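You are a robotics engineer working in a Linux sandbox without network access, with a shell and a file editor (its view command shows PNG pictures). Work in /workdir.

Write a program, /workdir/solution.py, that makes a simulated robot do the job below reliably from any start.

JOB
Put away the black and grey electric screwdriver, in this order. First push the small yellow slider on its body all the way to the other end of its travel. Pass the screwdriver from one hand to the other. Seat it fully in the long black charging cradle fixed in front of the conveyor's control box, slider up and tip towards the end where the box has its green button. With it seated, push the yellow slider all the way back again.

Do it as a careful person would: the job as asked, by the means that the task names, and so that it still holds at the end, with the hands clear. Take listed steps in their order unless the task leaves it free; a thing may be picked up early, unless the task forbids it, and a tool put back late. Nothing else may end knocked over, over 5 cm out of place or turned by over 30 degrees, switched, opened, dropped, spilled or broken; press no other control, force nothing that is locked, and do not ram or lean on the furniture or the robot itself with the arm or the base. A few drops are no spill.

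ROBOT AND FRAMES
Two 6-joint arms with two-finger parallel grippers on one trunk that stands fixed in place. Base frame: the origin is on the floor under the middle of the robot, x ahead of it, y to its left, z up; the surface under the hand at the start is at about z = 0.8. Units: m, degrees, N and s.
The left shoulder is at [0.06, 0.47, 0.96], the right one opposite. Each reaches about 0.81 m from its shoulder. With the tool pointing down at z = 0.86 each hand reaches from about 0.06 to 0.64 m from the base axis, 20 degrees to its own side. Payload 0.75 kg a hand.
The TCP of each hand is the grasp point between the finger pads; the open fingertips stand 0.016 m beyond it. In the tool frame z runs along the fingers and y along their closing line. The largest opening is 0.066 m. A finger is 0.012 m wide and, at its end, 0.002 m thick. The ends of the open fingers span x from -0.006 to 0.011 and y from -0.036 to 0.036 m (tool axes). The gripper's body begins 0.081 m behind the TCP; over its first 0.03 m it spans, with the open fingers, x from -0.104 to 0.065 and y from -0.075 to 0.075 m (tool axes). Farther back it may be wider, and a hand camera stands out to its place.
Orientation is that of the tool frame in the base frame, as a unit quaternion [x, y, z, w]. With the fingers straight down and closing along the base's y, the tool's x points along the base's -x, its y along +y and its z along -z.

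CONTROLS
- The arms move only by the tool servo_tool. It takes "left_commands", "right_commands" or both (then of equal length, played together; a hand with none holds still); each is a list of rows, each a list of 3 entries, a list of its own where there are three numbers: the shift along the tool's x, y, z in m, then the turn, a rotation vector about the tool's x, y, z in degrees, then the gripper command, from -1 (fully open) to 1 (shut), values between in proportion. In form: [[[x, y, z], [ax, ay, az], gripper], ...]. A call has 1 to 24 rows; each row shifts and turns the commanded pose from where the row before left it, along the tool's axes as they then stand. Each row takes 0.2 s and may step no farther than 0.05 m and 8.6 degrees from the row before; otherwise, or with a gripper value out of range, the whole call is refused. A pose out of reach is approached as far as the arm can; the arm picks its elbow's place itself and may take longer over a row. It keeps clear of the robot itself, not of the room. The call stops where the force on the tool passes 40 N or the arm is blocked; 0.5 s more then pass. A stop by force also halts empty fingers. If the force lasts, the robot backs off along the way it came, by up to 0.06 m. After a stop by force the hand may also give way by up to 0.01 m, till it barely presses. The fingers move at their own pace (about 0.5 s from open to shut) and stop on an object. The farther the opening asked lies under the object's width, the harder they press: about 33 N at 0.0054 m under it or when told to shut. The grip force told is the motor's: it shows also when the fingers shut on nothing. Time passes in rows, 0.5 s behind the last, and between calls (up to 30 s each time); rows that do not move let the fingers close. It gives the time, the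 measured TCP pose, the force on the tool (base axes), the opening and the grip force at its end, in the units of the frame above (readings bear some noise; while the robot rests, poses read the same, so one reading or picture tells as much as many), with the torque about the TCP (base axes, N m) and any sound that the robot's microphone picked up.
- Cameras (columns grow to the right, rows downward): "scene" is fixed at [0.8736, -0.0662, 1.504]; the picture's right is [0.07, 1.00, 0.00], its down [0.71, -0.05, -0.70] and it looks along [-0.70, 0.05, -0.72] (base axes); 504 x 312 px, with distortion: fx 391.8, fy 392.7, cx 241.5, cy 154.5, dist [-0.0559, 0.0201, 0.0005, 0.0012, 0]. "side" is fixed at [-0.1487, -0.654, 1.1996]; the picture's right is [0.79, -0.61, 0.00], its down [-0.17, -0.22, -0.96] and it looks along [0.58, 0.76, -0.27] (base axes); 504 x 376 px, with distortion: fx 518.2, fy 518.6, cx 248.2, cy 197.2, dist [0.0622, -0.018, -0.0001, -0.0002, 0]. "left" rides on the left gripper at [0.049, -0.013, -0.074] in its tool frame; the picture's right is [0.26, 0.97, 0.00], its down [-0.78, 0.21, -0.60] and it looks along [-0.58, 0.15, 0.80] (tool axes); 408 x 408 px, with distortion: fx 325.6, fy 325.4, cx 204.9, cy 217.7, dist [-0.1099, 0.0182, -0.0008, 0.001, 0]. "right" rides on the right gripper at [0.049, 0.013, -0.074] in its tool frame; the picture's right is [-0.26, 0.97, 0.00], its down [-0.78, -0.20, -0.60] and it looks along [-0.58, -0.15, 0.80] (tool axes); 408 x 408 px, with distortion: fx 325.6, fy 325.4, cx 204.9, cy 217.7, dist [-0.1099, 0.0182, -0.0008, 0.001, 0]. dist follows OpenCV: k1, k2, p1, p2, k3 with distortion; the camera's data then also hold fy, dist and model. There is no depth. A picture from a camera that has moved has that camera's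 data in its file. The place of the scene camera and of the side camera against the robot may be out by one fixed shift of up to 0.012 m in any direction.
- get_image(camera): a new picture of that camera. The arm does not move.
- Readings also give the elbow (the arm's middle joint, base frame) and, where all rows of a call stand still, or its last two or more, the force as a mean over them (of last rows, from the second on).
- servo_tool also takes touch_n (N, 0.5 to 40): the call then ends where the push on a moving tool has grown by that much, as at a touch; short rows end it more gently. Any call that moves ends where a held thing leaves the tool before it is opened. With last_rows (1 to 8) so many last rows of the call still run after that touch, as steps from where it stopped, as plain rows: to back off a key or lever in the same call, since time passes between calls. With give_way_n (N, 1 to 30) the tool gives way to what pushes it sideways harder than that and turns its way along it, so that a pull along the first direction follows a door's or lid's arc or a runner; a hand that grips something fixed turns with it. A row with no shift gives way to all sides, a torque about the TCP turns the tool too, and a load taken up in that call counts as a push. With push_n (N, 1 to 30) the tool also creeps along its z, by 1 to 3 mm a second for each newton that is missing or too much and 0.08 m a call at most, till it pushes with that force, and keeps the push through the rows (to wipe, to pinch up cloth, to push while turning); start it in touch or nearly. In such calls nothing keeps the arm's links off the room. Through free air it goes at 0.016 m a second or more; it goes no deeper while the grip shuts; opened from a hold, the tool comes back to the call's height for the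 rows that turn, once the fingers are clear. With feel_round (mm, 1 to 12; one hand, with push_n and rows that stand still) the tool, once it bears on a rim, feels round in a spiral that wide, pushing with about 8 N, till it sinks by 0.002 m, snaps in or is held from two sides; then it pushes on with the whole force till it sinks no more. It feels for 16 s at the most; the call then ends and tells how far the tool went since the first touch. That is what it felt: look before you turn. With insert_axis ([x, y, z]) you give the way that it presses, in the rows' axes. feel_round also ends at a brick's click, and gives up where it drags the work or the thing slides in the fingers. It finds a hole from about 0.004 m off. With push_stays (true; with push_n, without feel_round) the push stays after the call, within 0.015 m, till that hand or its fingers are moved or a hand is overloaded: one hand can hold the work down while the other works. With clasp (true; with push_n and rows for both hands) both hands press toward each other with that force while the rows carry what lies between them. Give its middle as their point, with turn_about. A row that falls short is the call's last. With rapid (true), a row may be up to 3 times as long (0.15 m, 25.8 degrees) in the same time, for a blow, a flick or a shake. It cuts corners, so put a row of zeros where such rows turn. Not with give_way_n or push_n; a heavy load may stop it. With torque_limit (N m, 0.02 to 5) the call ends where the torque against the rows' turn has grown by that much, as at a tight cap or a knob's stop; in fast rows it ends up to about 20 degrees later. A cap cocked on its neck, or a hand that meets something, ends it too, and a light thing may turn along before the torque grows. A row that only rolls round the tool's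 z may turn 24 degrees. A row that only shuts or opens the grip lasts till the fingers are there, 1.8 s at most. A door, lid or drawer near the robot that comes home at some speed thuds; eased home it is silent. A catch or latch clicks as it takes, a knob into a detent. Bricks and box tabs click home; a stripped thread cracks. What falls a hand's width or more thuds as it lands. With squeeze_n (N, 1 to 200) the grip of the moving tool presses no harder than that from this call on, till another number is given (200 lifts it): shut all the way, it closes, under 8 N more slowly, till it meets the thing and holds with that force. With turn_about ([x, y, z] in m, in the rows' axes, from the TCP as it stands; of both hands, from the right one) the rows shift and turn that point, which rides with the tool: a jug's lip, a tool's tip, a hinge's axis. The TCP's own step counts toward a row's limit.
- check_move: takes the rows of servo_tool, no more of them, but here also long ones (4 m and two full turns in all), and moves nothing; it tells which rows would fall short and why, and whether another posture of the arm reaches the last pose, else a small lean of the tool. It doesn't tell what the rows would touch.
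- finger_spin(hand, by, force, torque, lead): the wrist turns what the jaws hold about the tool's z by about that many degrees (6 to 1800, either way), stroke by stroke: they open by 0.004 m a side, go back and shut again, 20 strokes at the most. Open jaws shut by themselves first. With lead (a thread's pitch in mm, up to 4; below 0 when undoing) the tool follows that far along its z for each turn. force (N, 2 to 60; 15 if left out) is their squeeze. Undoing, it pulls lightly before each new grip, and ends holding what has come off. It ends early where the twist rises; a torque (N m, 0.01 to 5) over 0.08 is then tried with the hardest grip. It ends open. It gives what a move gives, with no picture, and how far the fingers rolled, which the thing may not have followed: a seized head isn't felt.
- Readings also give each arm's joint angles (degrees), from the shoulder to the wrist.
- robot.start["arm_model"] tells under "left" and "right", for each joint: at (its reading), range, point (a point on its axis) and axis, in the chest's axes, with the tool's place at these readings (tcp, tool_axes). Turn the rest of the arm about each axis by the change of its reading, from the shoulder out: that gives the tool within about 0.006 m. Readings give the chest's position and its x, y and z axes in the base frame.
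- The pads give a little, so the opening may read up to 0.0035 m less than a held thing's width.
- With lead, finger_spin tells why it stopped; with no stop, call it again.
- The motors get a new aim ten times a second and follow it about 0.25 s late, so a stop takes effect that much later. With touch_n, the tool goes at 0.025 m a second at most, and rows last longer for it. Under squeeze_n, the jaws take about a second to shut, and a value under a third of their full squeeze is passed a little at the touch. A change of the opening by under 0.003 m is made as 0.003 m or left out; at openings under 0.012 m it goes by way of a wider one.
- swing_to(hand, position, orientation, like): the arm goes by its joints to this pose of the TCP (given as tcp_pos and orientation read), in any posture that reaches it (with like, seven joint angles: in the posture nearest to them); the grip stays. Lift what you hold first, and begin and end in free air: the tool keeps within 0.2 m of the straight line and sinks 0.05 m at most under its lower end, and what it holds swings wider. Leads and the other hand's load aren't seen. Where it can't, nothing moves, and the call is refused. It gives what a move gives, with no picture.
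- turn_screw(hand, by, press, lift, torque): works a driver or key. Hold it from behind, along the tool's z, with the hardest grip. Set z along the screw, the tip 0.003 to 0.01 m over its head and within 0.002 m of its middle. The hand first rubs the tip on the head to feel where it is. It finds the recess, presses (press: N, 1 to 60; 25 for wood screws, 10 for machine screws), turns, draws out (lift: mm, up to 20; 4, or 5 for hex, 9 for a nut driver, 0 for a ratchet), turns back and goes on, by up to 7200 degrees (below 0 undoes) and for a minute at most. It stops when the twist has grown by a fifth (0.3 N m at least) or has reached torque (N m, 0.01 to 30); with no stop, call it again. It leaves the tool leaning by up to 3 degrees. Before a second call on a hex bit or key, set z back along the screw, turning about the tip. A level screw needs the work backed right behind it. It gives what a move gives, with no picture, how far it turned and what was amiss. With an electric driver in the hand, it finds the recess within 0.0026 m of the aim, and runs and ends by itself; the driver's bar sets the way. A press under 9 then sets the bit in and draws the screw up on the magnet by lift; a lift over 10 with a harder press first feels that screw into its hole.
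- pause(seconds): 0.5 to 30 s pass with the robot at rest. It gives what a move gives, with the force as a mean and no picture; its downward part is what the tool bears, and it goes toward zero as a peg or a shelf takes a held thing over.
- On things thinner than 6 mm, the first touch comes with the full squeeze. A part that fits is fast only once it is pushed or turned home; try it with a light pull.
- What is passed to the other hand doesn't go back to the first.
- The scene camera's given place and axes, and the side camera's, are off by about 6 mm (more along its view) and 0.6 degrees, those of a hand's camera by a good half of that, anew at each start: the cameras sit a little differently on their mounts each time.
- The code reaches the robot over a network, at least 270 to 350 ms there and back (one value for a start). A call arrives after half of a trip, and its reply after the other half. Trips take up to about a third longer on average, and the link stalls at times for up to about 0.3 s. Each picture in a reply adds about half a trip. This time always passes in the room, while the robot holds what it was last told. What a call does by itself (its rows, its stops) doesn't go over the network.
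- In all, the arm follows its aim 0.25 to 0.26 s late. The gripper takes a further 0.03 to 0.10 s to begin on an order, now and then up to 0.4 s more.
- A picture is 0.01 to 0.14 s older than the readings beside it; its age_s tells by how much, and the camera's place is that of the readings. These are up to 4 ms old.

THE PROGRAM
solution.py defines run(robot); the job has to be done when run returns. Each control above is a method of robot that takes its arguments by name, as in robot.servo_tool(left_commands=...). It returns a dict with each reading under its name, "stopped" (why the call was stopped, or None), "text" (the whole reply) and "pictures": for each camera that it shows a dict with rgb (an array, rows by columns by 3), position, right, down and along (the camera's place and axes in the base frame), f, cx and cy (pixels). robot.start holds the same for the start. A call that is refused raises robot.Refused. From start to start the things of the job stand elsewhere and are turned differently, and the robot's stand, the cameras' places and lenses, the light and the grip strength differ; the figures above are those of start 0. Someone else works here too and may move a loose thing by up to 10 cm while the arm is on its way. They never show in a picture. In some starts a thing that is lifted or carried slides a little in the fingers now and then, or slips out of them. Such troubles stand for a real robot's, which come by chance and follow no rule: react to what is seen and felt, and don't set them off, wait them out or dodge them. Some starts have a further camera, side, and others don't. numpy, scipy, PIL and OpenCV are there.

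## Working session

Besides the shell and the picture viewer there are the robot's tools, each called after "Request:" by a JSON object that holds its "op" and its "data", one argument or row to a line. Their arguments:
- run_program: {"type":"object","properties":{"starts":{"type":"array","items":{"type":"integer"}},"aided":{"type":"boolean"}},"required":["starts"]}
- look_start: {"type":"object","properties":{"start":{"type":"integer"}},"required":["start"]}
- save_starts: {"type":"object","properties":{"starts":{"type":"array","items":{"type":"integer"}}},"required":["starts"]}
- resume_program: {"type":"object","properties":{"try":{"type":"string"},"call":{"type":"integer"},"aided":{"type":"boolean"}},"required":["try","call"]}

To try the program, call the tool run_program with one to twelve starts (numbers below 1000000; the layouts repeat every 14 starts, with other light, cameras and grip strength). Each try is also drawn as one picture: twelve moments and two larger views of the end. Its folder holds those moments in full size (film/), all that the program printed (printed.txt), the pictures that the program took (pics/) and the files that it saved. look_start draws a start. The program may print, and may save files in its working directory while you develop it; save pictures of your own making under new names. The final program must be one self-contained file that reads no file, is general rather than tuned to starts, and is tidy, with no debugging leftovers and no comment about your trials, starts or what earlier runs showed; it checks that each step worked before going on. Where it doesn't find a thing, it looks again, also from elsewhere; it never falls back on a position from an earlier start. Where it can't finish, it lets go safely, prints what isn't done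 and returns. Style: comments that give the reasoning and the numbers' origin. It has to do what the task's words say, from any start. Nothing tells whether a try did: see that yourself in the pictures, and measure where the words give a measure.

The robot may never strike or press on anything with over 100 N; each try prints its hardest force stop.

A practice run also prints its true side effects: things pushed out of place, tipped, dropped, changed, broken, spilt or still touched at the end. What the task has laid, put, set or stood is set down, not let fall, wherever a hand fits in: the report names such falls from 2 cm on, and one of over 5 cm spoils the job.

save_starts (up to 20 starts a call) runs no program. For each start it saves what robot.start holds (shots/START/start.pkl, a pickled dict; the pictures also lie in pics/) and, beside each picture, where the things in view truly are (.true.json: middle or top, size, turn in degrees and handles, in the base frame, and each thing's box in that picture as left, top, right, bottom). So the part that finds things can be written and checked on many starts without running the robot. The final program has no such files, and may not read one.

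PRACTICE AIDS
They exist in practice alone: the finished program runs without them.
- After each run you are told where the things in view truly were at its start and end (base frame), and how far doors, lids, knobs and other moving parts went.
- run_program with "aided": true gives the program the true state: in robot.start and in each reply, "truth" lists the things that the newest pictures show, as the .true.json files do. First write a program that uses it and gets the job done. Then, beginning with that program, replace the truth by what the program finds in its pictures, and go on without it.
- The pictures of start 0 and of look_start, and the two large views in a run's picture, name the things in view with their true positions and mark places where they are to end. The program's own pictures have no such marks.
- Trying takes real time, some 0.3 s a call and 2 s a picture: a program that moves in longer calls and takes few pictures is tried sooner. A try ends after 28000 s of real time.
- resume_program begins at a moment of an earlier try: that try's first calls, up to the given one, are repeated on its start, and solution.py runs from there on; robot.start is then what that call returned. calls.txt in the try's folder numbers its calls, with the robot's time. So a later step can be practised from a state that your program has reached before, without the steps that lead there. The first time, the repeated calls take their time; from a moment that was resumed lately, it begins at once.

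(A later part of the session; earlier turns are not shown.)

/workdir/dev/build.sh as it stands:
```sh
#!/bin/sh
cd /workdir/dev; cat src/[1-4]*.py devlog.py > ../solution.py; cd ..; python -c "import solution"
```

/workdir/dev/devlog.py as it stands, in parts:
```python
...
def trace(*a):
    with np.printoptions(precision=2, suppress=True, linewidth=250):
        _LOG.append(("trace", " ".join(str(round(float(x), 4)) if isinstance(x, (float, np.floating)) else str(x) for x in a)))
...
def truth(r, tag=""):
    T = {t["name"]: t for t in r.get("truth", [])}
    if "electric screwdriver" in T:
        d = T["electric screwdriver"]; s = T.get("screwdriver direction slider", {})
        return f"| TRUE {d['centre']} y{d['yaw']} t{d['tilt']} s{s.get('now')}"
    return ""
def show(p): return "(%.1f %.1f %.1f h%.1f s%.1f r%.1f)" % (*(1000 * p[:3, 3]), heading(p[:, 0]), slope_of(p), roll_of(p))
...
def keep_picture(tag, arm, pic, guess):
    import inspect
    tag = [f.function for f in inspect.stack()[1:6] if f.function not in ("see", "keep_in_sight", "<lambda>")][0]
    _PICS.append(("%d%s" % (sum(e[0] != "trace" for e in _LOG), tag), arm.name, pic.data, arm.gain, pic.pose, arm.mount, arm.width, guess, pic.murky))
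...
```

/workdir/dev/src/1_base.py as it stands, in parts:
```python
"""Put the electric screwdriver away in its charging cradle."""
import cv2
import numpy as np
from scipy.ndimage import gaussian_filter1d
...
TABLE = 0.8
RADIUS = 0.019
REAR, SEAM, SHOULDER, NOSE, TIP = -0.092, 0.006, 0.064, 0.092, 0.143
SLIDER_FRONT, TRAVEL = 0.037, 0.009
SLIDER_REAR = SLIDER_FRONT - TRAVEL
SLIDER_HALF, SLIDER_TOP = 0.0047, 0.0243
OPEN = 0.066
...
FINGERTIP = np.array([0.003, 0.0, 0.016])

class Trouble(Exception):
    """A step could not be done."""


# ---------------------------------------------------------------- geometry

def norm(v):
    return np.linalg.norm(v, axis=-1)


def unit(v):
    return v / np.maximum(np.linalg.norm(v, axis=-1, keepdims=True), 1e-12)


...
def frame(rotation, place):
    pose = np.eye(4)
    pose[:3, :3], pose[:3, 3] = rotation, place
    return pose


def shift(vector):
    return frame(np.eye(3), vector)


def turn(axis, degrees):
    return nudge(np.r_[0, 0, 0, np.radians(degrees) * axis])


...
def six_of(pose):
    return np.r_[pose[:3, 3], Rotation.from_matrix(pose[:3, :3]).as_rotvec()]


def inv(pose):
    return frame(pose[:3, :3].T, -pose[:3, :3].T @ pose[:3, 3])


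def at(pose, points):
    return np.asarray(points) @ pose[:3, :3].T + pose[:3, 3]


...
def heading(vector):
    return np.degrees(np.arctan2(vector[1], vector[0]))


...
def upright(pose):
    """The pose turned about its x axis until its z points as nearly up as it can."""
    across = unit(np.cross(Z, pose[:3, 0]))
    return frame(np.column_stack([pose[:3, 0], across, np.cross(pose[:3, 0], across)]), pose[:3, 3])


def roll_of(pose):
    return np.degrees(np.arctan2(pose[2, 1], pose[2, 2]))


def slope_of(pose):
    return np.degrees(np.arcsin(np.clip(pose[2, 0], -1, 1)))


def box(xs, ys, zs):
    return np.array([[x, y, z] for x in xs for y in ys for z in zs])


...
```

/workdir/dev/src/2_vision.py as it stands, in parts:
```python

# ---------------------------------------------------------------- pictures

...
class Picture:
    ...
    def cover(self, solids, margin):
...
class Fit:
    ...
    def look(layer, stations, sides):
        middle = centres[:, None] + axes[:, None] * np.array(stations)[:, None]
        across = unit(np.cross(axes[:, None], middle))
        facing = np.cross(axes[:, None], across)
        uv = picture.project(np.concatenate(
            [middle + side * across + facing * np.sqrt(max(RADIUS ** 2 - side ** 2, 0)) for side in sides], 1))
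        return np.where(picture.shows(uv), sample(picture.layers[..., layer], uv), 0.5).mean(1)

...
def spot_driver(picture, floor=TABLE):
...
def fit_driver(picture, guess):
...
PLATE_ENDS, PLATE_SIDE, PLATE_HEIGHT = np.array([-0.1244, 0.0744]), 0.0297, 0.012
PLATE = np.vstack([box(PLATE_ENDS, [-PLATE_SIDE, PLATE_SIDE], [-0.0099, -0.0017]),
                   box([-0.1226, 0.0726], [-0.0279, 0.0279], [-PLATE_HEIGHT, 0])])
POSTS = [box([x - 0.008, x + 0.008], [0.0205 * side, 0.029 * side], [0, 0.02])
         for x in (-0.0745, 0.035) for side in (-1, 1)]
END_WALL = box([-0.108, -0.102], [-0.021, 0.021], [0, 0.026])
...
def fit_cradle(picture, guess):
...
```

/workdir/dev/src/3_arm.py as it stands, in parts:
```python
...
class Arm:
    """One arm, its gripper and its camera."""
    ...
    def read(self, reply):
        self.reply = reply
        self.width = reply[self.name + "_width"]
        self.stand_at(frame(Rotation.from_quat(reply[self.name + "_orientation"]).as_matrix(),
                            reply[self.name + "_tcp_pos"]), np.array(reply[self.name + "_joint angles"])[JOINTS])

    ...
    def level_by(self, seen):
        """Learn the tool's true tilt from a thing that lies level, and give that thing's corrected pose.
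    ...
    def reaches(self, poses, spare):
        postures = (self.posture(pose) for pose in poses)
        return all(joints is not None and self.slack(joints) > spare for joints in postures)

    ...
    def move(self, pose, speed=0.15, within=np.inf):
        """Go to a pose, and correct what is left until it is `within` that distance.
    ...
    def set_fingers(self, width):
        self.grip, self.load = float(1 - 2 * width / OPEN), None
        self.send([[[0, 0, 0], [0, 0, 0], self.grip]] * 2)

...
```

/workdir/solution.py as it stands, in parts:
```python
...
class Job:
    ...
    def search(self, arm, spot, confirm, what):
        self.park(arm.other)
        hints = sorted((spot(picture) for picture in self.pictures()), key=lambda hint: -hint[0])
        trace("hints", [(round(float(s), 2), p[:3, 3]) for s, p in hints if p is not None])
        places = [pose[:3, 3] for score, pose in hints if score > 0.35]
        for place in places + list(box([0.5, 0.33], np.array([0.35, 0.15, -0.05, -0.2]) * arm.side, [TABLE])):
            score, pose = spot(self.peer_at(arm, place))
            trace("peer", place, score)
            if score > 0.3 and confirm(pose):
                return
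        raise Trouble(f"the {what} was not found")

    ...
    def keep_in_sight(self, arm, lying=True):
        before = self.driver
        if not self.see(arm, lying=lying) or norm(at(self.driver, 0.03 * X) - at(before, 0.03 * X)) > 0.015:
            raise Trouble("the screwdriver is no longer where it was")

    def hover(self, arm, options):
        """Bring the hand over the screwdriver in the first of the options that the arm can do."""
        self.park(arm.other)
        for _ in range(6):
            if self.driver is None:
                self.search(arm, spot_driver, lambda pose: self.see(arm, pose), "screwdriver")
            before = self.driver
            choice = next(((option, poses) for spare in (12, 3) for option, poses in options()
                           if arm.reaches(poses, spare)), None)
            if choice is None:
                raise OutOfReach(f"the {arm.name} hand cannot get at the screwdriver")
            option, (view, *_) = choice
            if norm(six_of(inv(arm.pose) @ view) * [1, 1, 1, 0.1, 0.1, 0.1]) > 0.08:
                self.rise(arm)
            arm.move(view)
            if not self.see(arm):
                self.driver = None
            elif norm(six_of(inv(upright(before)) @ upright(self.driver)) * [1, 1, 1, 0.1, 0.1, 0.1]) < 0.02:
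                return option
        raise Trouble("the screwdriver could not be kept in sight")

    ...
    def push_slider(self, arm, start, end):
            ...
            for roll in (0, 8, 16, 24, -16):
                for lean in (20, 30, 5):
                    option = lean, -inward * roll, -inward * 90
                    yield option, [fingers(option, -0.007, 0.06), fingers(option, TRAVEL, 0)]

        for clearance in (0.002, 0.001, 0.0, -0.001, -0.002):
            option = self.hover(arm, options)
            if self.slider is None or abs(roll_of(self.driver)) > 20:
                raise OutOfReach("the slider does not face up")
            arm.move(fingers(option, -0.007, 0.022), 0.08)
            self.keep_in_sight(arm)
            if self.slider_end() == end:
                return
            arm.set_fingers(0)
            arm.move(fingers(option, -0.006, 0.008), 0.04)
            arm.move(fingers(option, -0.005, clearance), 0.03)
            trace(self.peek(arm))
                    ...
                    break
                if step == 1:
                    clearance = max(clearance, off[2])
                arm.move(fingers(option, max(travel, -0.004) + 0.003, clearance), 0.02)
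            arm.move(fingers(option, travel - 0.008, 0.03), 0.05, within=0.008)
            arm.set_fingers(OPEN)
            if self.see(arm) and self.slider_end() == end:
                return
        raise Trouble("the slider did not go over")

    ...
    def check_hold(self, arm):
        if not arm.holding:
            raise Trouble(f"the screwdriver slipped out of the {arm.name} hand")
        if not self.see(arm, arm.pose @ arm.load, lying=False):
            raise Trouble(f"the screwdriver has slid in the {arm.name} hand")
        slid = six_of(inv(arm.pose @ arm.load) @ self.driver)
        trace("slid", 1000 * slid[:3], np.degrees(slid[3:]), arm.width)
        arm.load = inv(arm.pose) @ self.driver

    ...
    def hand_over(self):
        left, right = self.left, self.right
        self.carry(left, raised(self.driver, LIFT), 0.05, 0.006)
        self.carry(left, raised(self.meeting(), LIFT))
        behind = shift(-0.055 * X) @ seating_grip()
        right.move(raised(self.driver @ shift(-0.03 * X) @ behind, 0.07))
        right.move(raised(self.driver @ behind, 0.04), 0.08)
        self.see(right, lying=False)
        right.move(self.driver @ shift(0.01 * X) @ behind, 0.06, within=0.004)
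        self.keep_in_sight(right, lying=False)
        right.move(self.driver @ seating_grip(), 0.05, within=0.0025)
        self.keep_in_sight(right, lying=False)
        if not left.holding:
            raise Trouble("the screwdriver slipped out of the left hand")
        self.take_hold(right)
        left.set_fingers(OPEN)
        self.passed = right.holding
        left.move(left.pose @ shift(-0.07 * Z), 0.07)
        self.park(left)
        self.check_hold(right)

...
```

```bash
cd /workdir/dev && cp src/4_job.py old_4_job.py && cat > src/4_job.py <<'EOF'


# ---------------------------------------------------------------- the job

MIDDLE = np.array([0.36, 0.0, TABLE + RADIUS])  # free table, where both arms work with a bent elbow
LIFT = 0.027        # carrying height: it clears the cradle's 20 mm posts, and a slip is only a short fall
NARROW = 0.05       # an opening that frees the 38 mm body yet misses the box, 46 mm from the cradle's axis
ATTEMPTS = 10       # each slip, or thing moved at the last moment, costs one


def attitude(station, height, lean=0, roll=0, spin=0, point=FINGERTIP * X):
    """A tool pose in the screwdriver's frame that puts a `point` of the tool `height` over the axis.

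    Without angles the fingers point down and close across the body. The hand leans towards
    the tip, rolls about the body's axis and spins about its own fingers.
    """
    return (shift(station * X) @ turn(X, roll) @ shift(height * Z) @ turn(Y, lean) @ turn(X, 180) @ turn(Z, spin)
            @ shift(-point))


# The body pivots in the pads unless it is held within about 30 mm of its middle. So the two grips lie
# only 46 mm apart, and the hands lean apart by 28 degrees each, which leaves 20 mm between their cameras.

def giving_grip(roll=0):
    """The left hand's grip. It is higher when rolled, to keep the lower fingertip off the table."""
    return attitude(0.019, 0.004 + 0.0002 * abs(roll), 28, roll)


def seating_grip(roll=-12):
    """The right hand's grip: between the cradle's two pairs of posts, and rolled away from the box."""
    return attitude(-0.027, 0.006, -28, roll)


def raised(pose, height):
    return shift(height * Z) @ pose


def apart(pose, other):
    """The distance between two poses, with a turn counted as the sweep of the body's ends, 0.1 m out."""
    return norm(six_of(inv(pose) @ other) * [1, 1, 1, 0.1, 0.1, 0.1])


class Awkward(Trouble):
    """The screwdriver has to be laid differently before this step."""


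class Job:
    def __init__(self, robot):
        self.robot = robot
        self.left, self.right = Arm(robot, "left"), Arm(robot, "right")
        self.left.other, self.right.other = self.right, self.left
        self.cradle = None          # its pose, as the right arm measured it
        self.survey = None          # that arm's pose and tilt at that moment
        self.driver = None          # the screwdriver's pose when last seen
        self.slider = None          # the slider's place along the body in that picture, if it showed
        self.home = None            # the end of its travel where the slider stood at first
        self.pushed = self.passed = self.seated = self.returning = self.returned = False

    # ------------------------------------------------------------ getting about

    def rise(self, arm):
        """Go up to where the fingertips pass over the box's buttons (68 mm high); at full reach, also inward."""
        missing = TABLE + 0.11 - arm.pose[2, 3]
        inward = unit((arm.shoulder - arm.pose[:3, 3]) * [1, 1, 0])
        for back in (0, 0.02, 0.04, 0.06):
            pose = shift(back * inward + missing * Z) @ arm.pose
            if missing > 0.02 and arm.reaches([pose], 0):
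                arm.move(pose, 0.1)
                return

    def park(self, arm):
        """Wait on the arm's own side, out of the other's way and of the cameras' view."""
        pose = shift([0.3, 0.36 * arm.side, 1.0]) @ turn(Y, 180)
        if norm((pose - arm.pose)[:3, 3]) > 0.03:
            self.rise(arm)
            arm.move(pose, 0.2)

    # ------------------------------------------------------------ looking

    def peer_at(self, arm, place):
        """A picture of a place on the table, which the hand's slanting camera has in view from 0.17 m up."""
        self.rise(arm)
        inward = shift([place[0], place[1], TABLE]) @ turn(Z, heading(arm.shoulder - place))
        for back in np.arange(0.03, 0.3, 0.03):
            pose = inward @ attitude(back, 0.17)
            if arm.reaches([pose], 5):
                arm.move(pose, 0.2)
                break
        return arm.look()

    def search(self, arm, spot, confirm, what):
        """Follow up what any camera suggests, the likeliest first; then scan the table with the hand."""
        self.park(arm.other)
        fixed = [name for name in ("scene", "side") if name in self.robot.start["pictures"]]
        pictures = [Picture(self.robot.get_image(camera=name)["pictures"][name]) for name in fixed]
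        hints = sorted(map(spot, pictures + [arm.look(), arm.other.look()]), key=lambda hint: -hint[0])
        trace("hints", [(round(float(s), 2), p[:3, 3]) for s, p in hints if p is not None])
        places = [pose[:3, 3] for score, pose in hints if score > 0.35]
        for place in places + list(box([0.5, 0.33], np.array([0.35, 0.15, -0.05, -0.2]) * arm.side, [TABLE])):
            score, pose = spot(self.peer_at(arm, place))
            trace("peer", place, score)
            if score > 0.3 and confirm(pose):
                return
        raise Trouble(f"the {what} was not found")

    def find_driver(self, arm):
        if self.driver is None:
            self.search(arm, spot_driver, lambda pose: self.see(arm, pose), "screwdriver")

    def see_cradle(self, guess):
        """Measure the cradle from the posture in which it will be filled, so that the arm's errors cancel."""
        arm = self.right
        for height in (0.1, 0.06):
            views = (guess @ attitude(-0.027, RADIUS + height, -28, roll) for roll in (-12, -18, -24, -30))
            view = next((view for view in views if arm.reaches([view], 12)), None)
            if view is None:
                return False
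            arm.move(view)
            picture = arm.look()
            keep_picture("cradle", arm, picture, guess)
            fit = fit_cradle(picture, inv(picture.pose) @ guess)
            if fit is None or not fit.sure:
                return False
            trace("cradle", fit.support, fit.count, show(picture.pose @ fit.pose))
            guess = arm.level_by(picture.pose @ fit.pose)
        self.cradle = shift(guess[:3, 3]) @ turn(Z, heading(guess[:3, 0]))
        self.survey = arm.pose, arm.tilt
        return True

    def see(self, arm, guess=None, lying=True):
        """Measure the screwdriver and its slider with this hand's camera. False if it isn't there."""
        picture = arm.look()
        to_camera = inv(picture.pose)
        picture.murky = picture.cover([at(to_camera @ self.cradle, solid) for solid in POSTS + [PLATE, END_WALL]], 8)
        keep_picture("see", arm, picture, self.driver if guess is None else guess)
        fit = fit_driver(picture, to_camera @ (self.driver if guess is None else guess))
        if lying and not fit.sure:
            trace("unsure", fit.support, fit.count, fit.slider)
            score, guess = spot_driver(picture)
            if score > 0.3:
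                fit = fit_driver(picture, to_camera @ guess)
        trace("see", arm.name, "OK" if fit.sure else "FAIL", round(fit.support, 2), fit.count, "slider", fit.slider, show(picture.pose @ fit.pose), "tip", 1000 * at(inv(picture.pose @ fit.pose) @ arm.pose, FINGERTIP), truth(arm.reply))
        if fit.sure:
            self.driver, self.slider = picture.pose @ fit.pose, fit.slider
            if lying and self.slider and not self.by_cradle() and abs(slope_of(self.driver)) < 7:
                self.driver = arm.level_by(self.driver)
        return fit.sure

    def keep_in_sight(self, arm, lying=True):
        """Measure it again from nearer by. Two views agree within 15 mm unless it has been moved."""
        before = self.driver
        if not self.see(arm, lying=lying) or norm(at(self.driver, 0.03 * X) - at(before, 0.03 * X)) > 0.015:
            raise Trouble("the screwdriver is no longer where it was")

    def hover(self, arm, options):
        """Bring the hand over the screwdriver, following it if it is moved meanwhile.

        `options` yields ways of going about a step, each with the poses that it needs; the first
        of these is the one to look from. The first way that the arm can do with ease is returned.
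        """
        self.park(arm.other)
        for _ in range(6):
            self.find_driver(arm)
            before = self.driver
            choice = next(((option, poses[0]) for spare in (12, 3) for option, poses in options()
                           if arm.reaches(poses, spare)), None)
            if choice is None:
                raise Awkward(f"the {arm.name} hand cannot get at the screwdriver")
            option, view = choice
            if apart(arm.pose, view) > 0.08:
                self.rise(arm)
            arm.move(view)
            if not self.see(arm):
                self.driver = None
            elif apart(upright(before), upright(self.driver)) < 0.02:
                return option
        raise Trouble("the screwdriver could not be kept in sight")

    def by_cradle(self):
        """Whether any of the body is over the cradle's plate or against it."""
        body = at(inv(self.cradle) @ self.driver, np.linspace(REAR, NOSE, 8)[:, None] * X)
        return ((np.abs(body[:, 0] - PLATE_ENDS.mean()) < 0.12) & (np.abs(body[:, 1]) < PLATE_SIDE + RADIUS)).any()

    def check_seat(self):
        """Look into the cradle from the very pose in which it was measured.

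        Resting on the end wall or a post, the body slopes by 8 degrees or more and stands 10 mm higher.
        """
        arm = self.right
        view, arm.tilt = self.survey
        if apart(arm.pose, view) > 0.08:
            self.rise(arm)
        arm.move(view, 0.1)
        seat = self.cradle @ shift(RADIUS * Z)
        self.seated = self.see(arm, seat) and self.slider is not None
        if self.seated:
            off = inv(seat) @ self.driver
            along, aside, up = np.abs(at(off, SLIDER_FRONT * X) - SLIDER_FRONT * X)
            trace("seat?", 1000 * (at(off, SLIDER_FRONT * X) - SLIDER_FRONT * X), show(off), truth(arm.reply))
            self.seated = (along < 0.007 and aside < 0.006 and up < 0.008
                           and abs(heading(off[:, 0])) < 5 and abs(slope_of(off)) < 4 and abs(roll_of(off)) < 10)
        if not self.seated:
            raise Trouble("the screwdriver does not lie in its seat")

    # ------------------------------------------------------------ the slider

    def slider_end(self):
        """The end of its travel at which the slider was last seen; it is measured to about 1 mm."""
        ends = [end for end in (SLIDER_FRONT, SLIDER_REAR) if self.slider and abs(self.slider - end) < 0.003]
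        return ends[0] if ends else None

    def poke(self, end, option, travel, height):
        """The tool's pose for pushing the slider towards `end` with the flat of the shut fingers.

        `travel` counts from the first touch, with 2.5 mm for the fingers' thickness, and `height`
        from the body's top to the lower corner of the 9.4 mm wide fingertips.
        """
        lean, roll, spin = option
        way = np.sign(end - other_end(end))
        top = at(self.driver, [other_end(end) + way * (travel - SLIDER_HALF - 0.0025), 0, RADIUS])
        height += 0.0047 * abs(np.sin(np.radians(roll)))
        return (raised(frame(upright(self.driver)[:3, :3], top), height)
                @ attitude(0, 0, -way * lean, roll, spin, FINGERTIP))

    def face_slider(self, arm, end):
        """Hover ready for a push towards `end`. Rolling the hand towards its shoulder adds reach."""
        def options():
            inward = np.sign(at(inv(upright(self.driver)), arm.shoulder)[1])
            for roll in (0, 8, 16, 24, -16):
                for lean in (20, 30, 5):
                    option = lean, -inward * roll, -inward * 90
                    yield option, [self.poke(end, option, -0.007, 0.06), self.poke(end, option, TRAVEL, 0)]

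        option = self.hover(arm, options)
        if self.slider is None or abs(roll_of(self.driver)) > 15:
            raise Awkward("the slider does not face up")
        return option

    def push_slider(self, arm, end):
        """Push the slider until a picture shows it at `end`.

        It takes less force than sliding the whole screwdriver, so nothing has to hold that. The slider
        stands 5.3 mm proud and the hand's height is known to 3 mm: after a miss the fingers go lower.
        """
        for clearance in (0.002, 0.001, 0.0, -0.001, -0.002):
            fingers = partial(self.poke, end, self.face_slider(arm, end))
            if self.slider_end() == end:
                return
            arm.move(fingers(-0.007, 0.022), 0.08)
            self.keep_in_sight(arm)
            arm.set_fingers(0)
            arm.move(fingers(-0.006, 0.008), 0.04)
            arm.move(fingers(-0.005, clearance), 0.03)
            way = np.sign(end - other_end(end)) * self.driver[:3, 0]
            # The arm yields by about 7 mm a newton, so go on from where it has really got to, 3 mm at a time,
            # until the slider clicks over.
            for step in range(10):
                off = at(arm.pose, FINGERTIP) - at(fingers(0, 0), FINGERTIP)
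                travel = way @ off
                trace("push", 1000 * travel, 1000 * off[2], truth(arm.reply))
                if "click" in arm.reply["text"] or travel > TRAVEL:
                    break
                if step == 1:       # fingers that still stand high rest on the body, and must not press on it
                    clearance = max(clearance, off[2])
                arm.move(fingers(max(travel, -0.004) + 0.003, clearance), 0.02)
            arm.move(fingers(travel - 0.008, 0.03), 0.05, within=0.008)
            arm.set_fingers(OPEN)
            if self.see(arm) and self.slider_end() == end:
                return
        raise Trouble("the slider did not go over")

    # ------------------------------------------------------------ holding

    def pick(self, arm, grips):
        """Take the lying screwdriver in the first of these grips that the arm can do."""
        def over(grip, height):
            return raised(upright(self.driver) @ grip, height)

        grip = self.hover(arm, lambda: ((grip, [over(grip, 0.06), over(grip, 0)]) for grip in grips))
        arm.move(over(grip, 0.035), 0.08)
        self.keep_in_sight(arm)
        if self.by_cradle():
            arm.set_fingers(NARROW)
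        arm.move(over(grip, 0), 0.05, within=0.0025)
        self.take_hold(arm)

    def take_hold(self, arm):
        arm.set_fingers(0)
        trace("width", arm.width)
        if not arm.holding:
            raise Trouble(f"the {arm.name} hand did not get hold of the screwdriver")
        if not self.by_cradle():
            self.see(arm, lying=False)      # closing has drawn it to the middle of the fingers
        arm.load = inv(arm.pose) @ self.driver

    def lift(self, arm):
        """Raise the held screwdriver straight up to its carrying height."""
        self.driver = arm.pose @ arm.load
        floor = self.cradle[2, 3] if self.by_cradle() else TABLE
        missing = floor + RADIUS + LIFT - self.driver[2, 3]
        if missing > 0.015:     # less than that is the error of a height, and means that it is up already
            arm.move(raised(arm.pose, max(missing, LIFT)), 0.05, within=0.006)

    def carry(self, arm, goal):
        self.lift(arm)
        arm.move(goal @ inv(arm.load), 0.08, within=0.004)
        self.check_hold(arm)

    def check_hold(self, arm):
        """See how the screwdriver now sits in the hand, where it may have slid."""
        if not arm.holding:
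            raise Trouble(f"the screwdriver slipped out of the {arm.name} hand")
        if not self.see(arm, arm.pose @ arm.load, lying=False):
            raise Trouble(f"the screwdriver does not sit as it did in the {arm.name} hand")
        trace("slid", six_of(inv(arm.pose @ arm.load) @ self.driver) * [1000, 1000, 1000, 57, 57, 57], arm.width)
        arm.load = inv(arm.pose) @ self.driver

    def meeting(self):
        """Where the hands meet. The screwdriver already heads like the cradle there."""
        return shift(MIDDLE) @ turn(Z, heading(self.cradle[:, 0]))

    def hand_over(self):
        left, right = self.left, self.right
        self.carry(left, raised(self.meeting(), LIFT))
        # From above, the right hand's camera would meet the left one's. So it comes down over the
        # handle's rear end and slides along the handle to its grip.
        right.move(raised(self.driver @ shift(-0.085 * X) @ seating_grip(), 0.07))
        right.move(raised(self.driver @ shift(-0.055 * X) @ seating_grip(), 0.04), 0.08)
        self.see(right, lying=False)
        right.move(self.driver @ shift(-0.045 * X) @ seating_grip(), 0.06, within=0.004)
        self.keep_in_sight(right, lying=False)
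        right.move(self.driver @ seating_grip(), 0.05, within=0.0025)
        self.keep_in_sight(right, lying=False)
        if not left.holding:
            raise Trouble("the screwdriver slipped out of the left hand")
        self.take_hold(right)
        try:
            left.set_fingers(OPEN)
        finally:
            self.passed = right.holding
        self.withdraw(left)
        self.park(left)
        self.check_hold(right)

    def seat(self):
        arm = self.right
        arm.tilt = self.survey[1]
        seat = self.cradle @ shift([-0.001, 0, RADIUS])     # the last push draws it forward by 1 to 3 mm
        # The black handle cannot be measured over the black plate, so the last check is made beside it.
        self.carry(arm, seat @ shift([0, 0.08, LIFT]))
        arm.move(raised(seat, LIFT) @ inv(arm.load), 0.06, within=0.0025)
        arm.move(raised(seat, -0.003) @ inv(arm.load), 0.03)
        trace("lowered", show(inv(seat) @ arm.pose @ arm.load), truth(arm.reply))
        arm.set_fingers(NARROW)
        arm.move(raised(arm.pose, 0.06), 0.05)
        arm.set_fingers(OPEN)
        self.returning = False

    # ------------------------------------------------------------ putting things right

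    def withdraw(self, arm):
        """Take a hand away from the screwdriver and from the other hand, and open it."""
        if 0.004 < arm.width < NARROW - 0.003:      # fingers shut on nothing stay shut until they are clear
            arm.set_fingers(NARROW)
        if norm((arm.pose - arm.other.pose)[:3, 3]) < 0.12:
            away = -0.07 * arm.pose[:3, 2] if arm is self.left else 0.008 * Z - 0.08 * self.cradle[:3, 0]
            arm.move(shift(away) @ arm.pose, 0.07)
        self.rise(arm)
        if arm.width < OPEN - 0.003:
            arm.set_fingers(OPEN)

    def set_down(self, arm, unroll=0):
        """Lay the held screwdriver in the middle, heading as nearly like the cradle as the arm allows."""
        self.park(arm.other)
        roll = roll_of(arm.pose @ arm.load) - unroll
        poses = [self.meeting() @ turn(Z, swing) @ turn(X, roll) @ inv(arm.load)
                 for swing in sorted(range(-180, 180, 30), key=abs)]
        pose = next((pose for pose in poses if arm.reaches([pose], 5)), poses[0])
        self.lift(arm)
        arm.move(raised(pose, LIFT), 0.08, within=0.006)
        arm.move(raised(pose, -0.003), 0.03)
        self.withdraw(arm)

    def let_go(self):
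        """From any state, end with the screwdriver lying and both hands open and up."""
        carrier = next((arm for arm in (self.left, self.right) if arm.holding and arm.load is not None), None)
        for arm in (self.right, self.left):
            if arm is not carrier:
                self.withdraw(arm)
        if carrier:
            self.set_down(carrier)
        self.driver = None

    def lay_out(self):
        """Fetch the screwdriver to the middle, and roll it towards slider up.

        A hand rolled by more than 20 degrees meets the table, so one grip unrolls it by 40 at most.
        """
        half = np.clip(roll_of(self.driver) / 2, -20, 20) if self.slider else 20
        grips = [attitude(-0.005, 0.008, lean, half + roll, spin)
                 for roll in (0, -20, 20) if abs(half + roll) < 25
                 for lean in (0, 20, -20, 40, -40) for spin in (0, 180)]
        arm = self.right if self.passed else self.left
        try:
            self.pick(arm, grips)
        except Awkward:
            arm = self.right
            self.pick(arm, grips)
        self.set_down(arm, 2 * half)

    # ------------------------------------------------------------ the steps in their order

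    def work(self):
        """Do the steps that are still open, from wherever the screwdriver lies.

        Only the right arm reaches the cradle, so the left one begins. After the pass it stays away.
        """
        left, right = self.left, self.right
        if self.cradle is None:
            self.search(right, spot_cradle, self.see_cradle, "cradle")
        if self.home is None:
            self.face_slider(left, SLIDER_REAR)
            self.home = min((SLIDER_FRONT, SLIDER_REAR), key=lambda end: abs(self.slider - end))
        if not self.passed:
            self.push_slider(left, other_end(self.home))
            self.pushed = True
            self.pick(left, [giving_grip(roll) for roll in (0, 8, -8, 16, -16)])
            self.hand_over()
            self.seat()
        elif not self.seated:
            self.face_slider(right, self.home)
            self.pick(right, [seating_grip(roll) for roll in (-12, -18)])
            self.seat()
        self.check_seat()
        if self.slider_end() == self.home and not self.returning:       # a jolt has thrown it back early
            self.push_slider(right, other_end(self.home))
        self.returning = True
        self.push_slider(right, self.home)
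        self.check_seat()
        self.returned = self.slider_end() == self.home

    def report(self):
        steps = {"push the slider over": self.pushed, "pass the screwdriver to the other hand": self.passed,
                 "seat it in the cradle": self.seated, "push the slider back": self.returned}
        left_open = [step for step, done in steps.items() if not done]
        print("Not done: " + "; ".join(left_open) if left_open else "Done.")


def run(robot):
    job = Job(robot)
    for _ in range(ATTEMPTS):
        try:
            job.let_go()
            try:
                job.work()
            except Awkward as trouble:
                print(f"Laying the screwdriver out anew: {trouble}")
                trace("AWKWARD", trouble, truth(job.left.reply))
                job.lay_out()
        except Trouble as trouble:
            print(f"Starting over from where things are: {trouble}")
            trace("TROUBLE", trouble, truth(job.left.reply))
        if job.returned:
            break
    for _ in range(3):      # a slip on the way cuts this short, too
        try:
            job.let_go()
            job.park(job.right)
            job.park(job.left)
            break
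        except Trouble as trouble:
            print(f"While clearing the hands: {trouble}")
    job.report()
EOF
python - <<'EOF'
p='src/1_base.py';s=open(p).read()
s=s.replace("import cv2\n","from functools import partial\n\nimport cv2\n")
s=s.replace('''class Trouble(Exception):
    """A step could not be done."""
''','''class Trouble(Exception):
    """A step could not be done."""


def other_end(end):
    return SLIDER_REAR if end == SLIDER_FRONT else SLIDER_FRONT
''')
open(p,'w').write(s)
EOF
./build.sh
```

```text
(no output)
```

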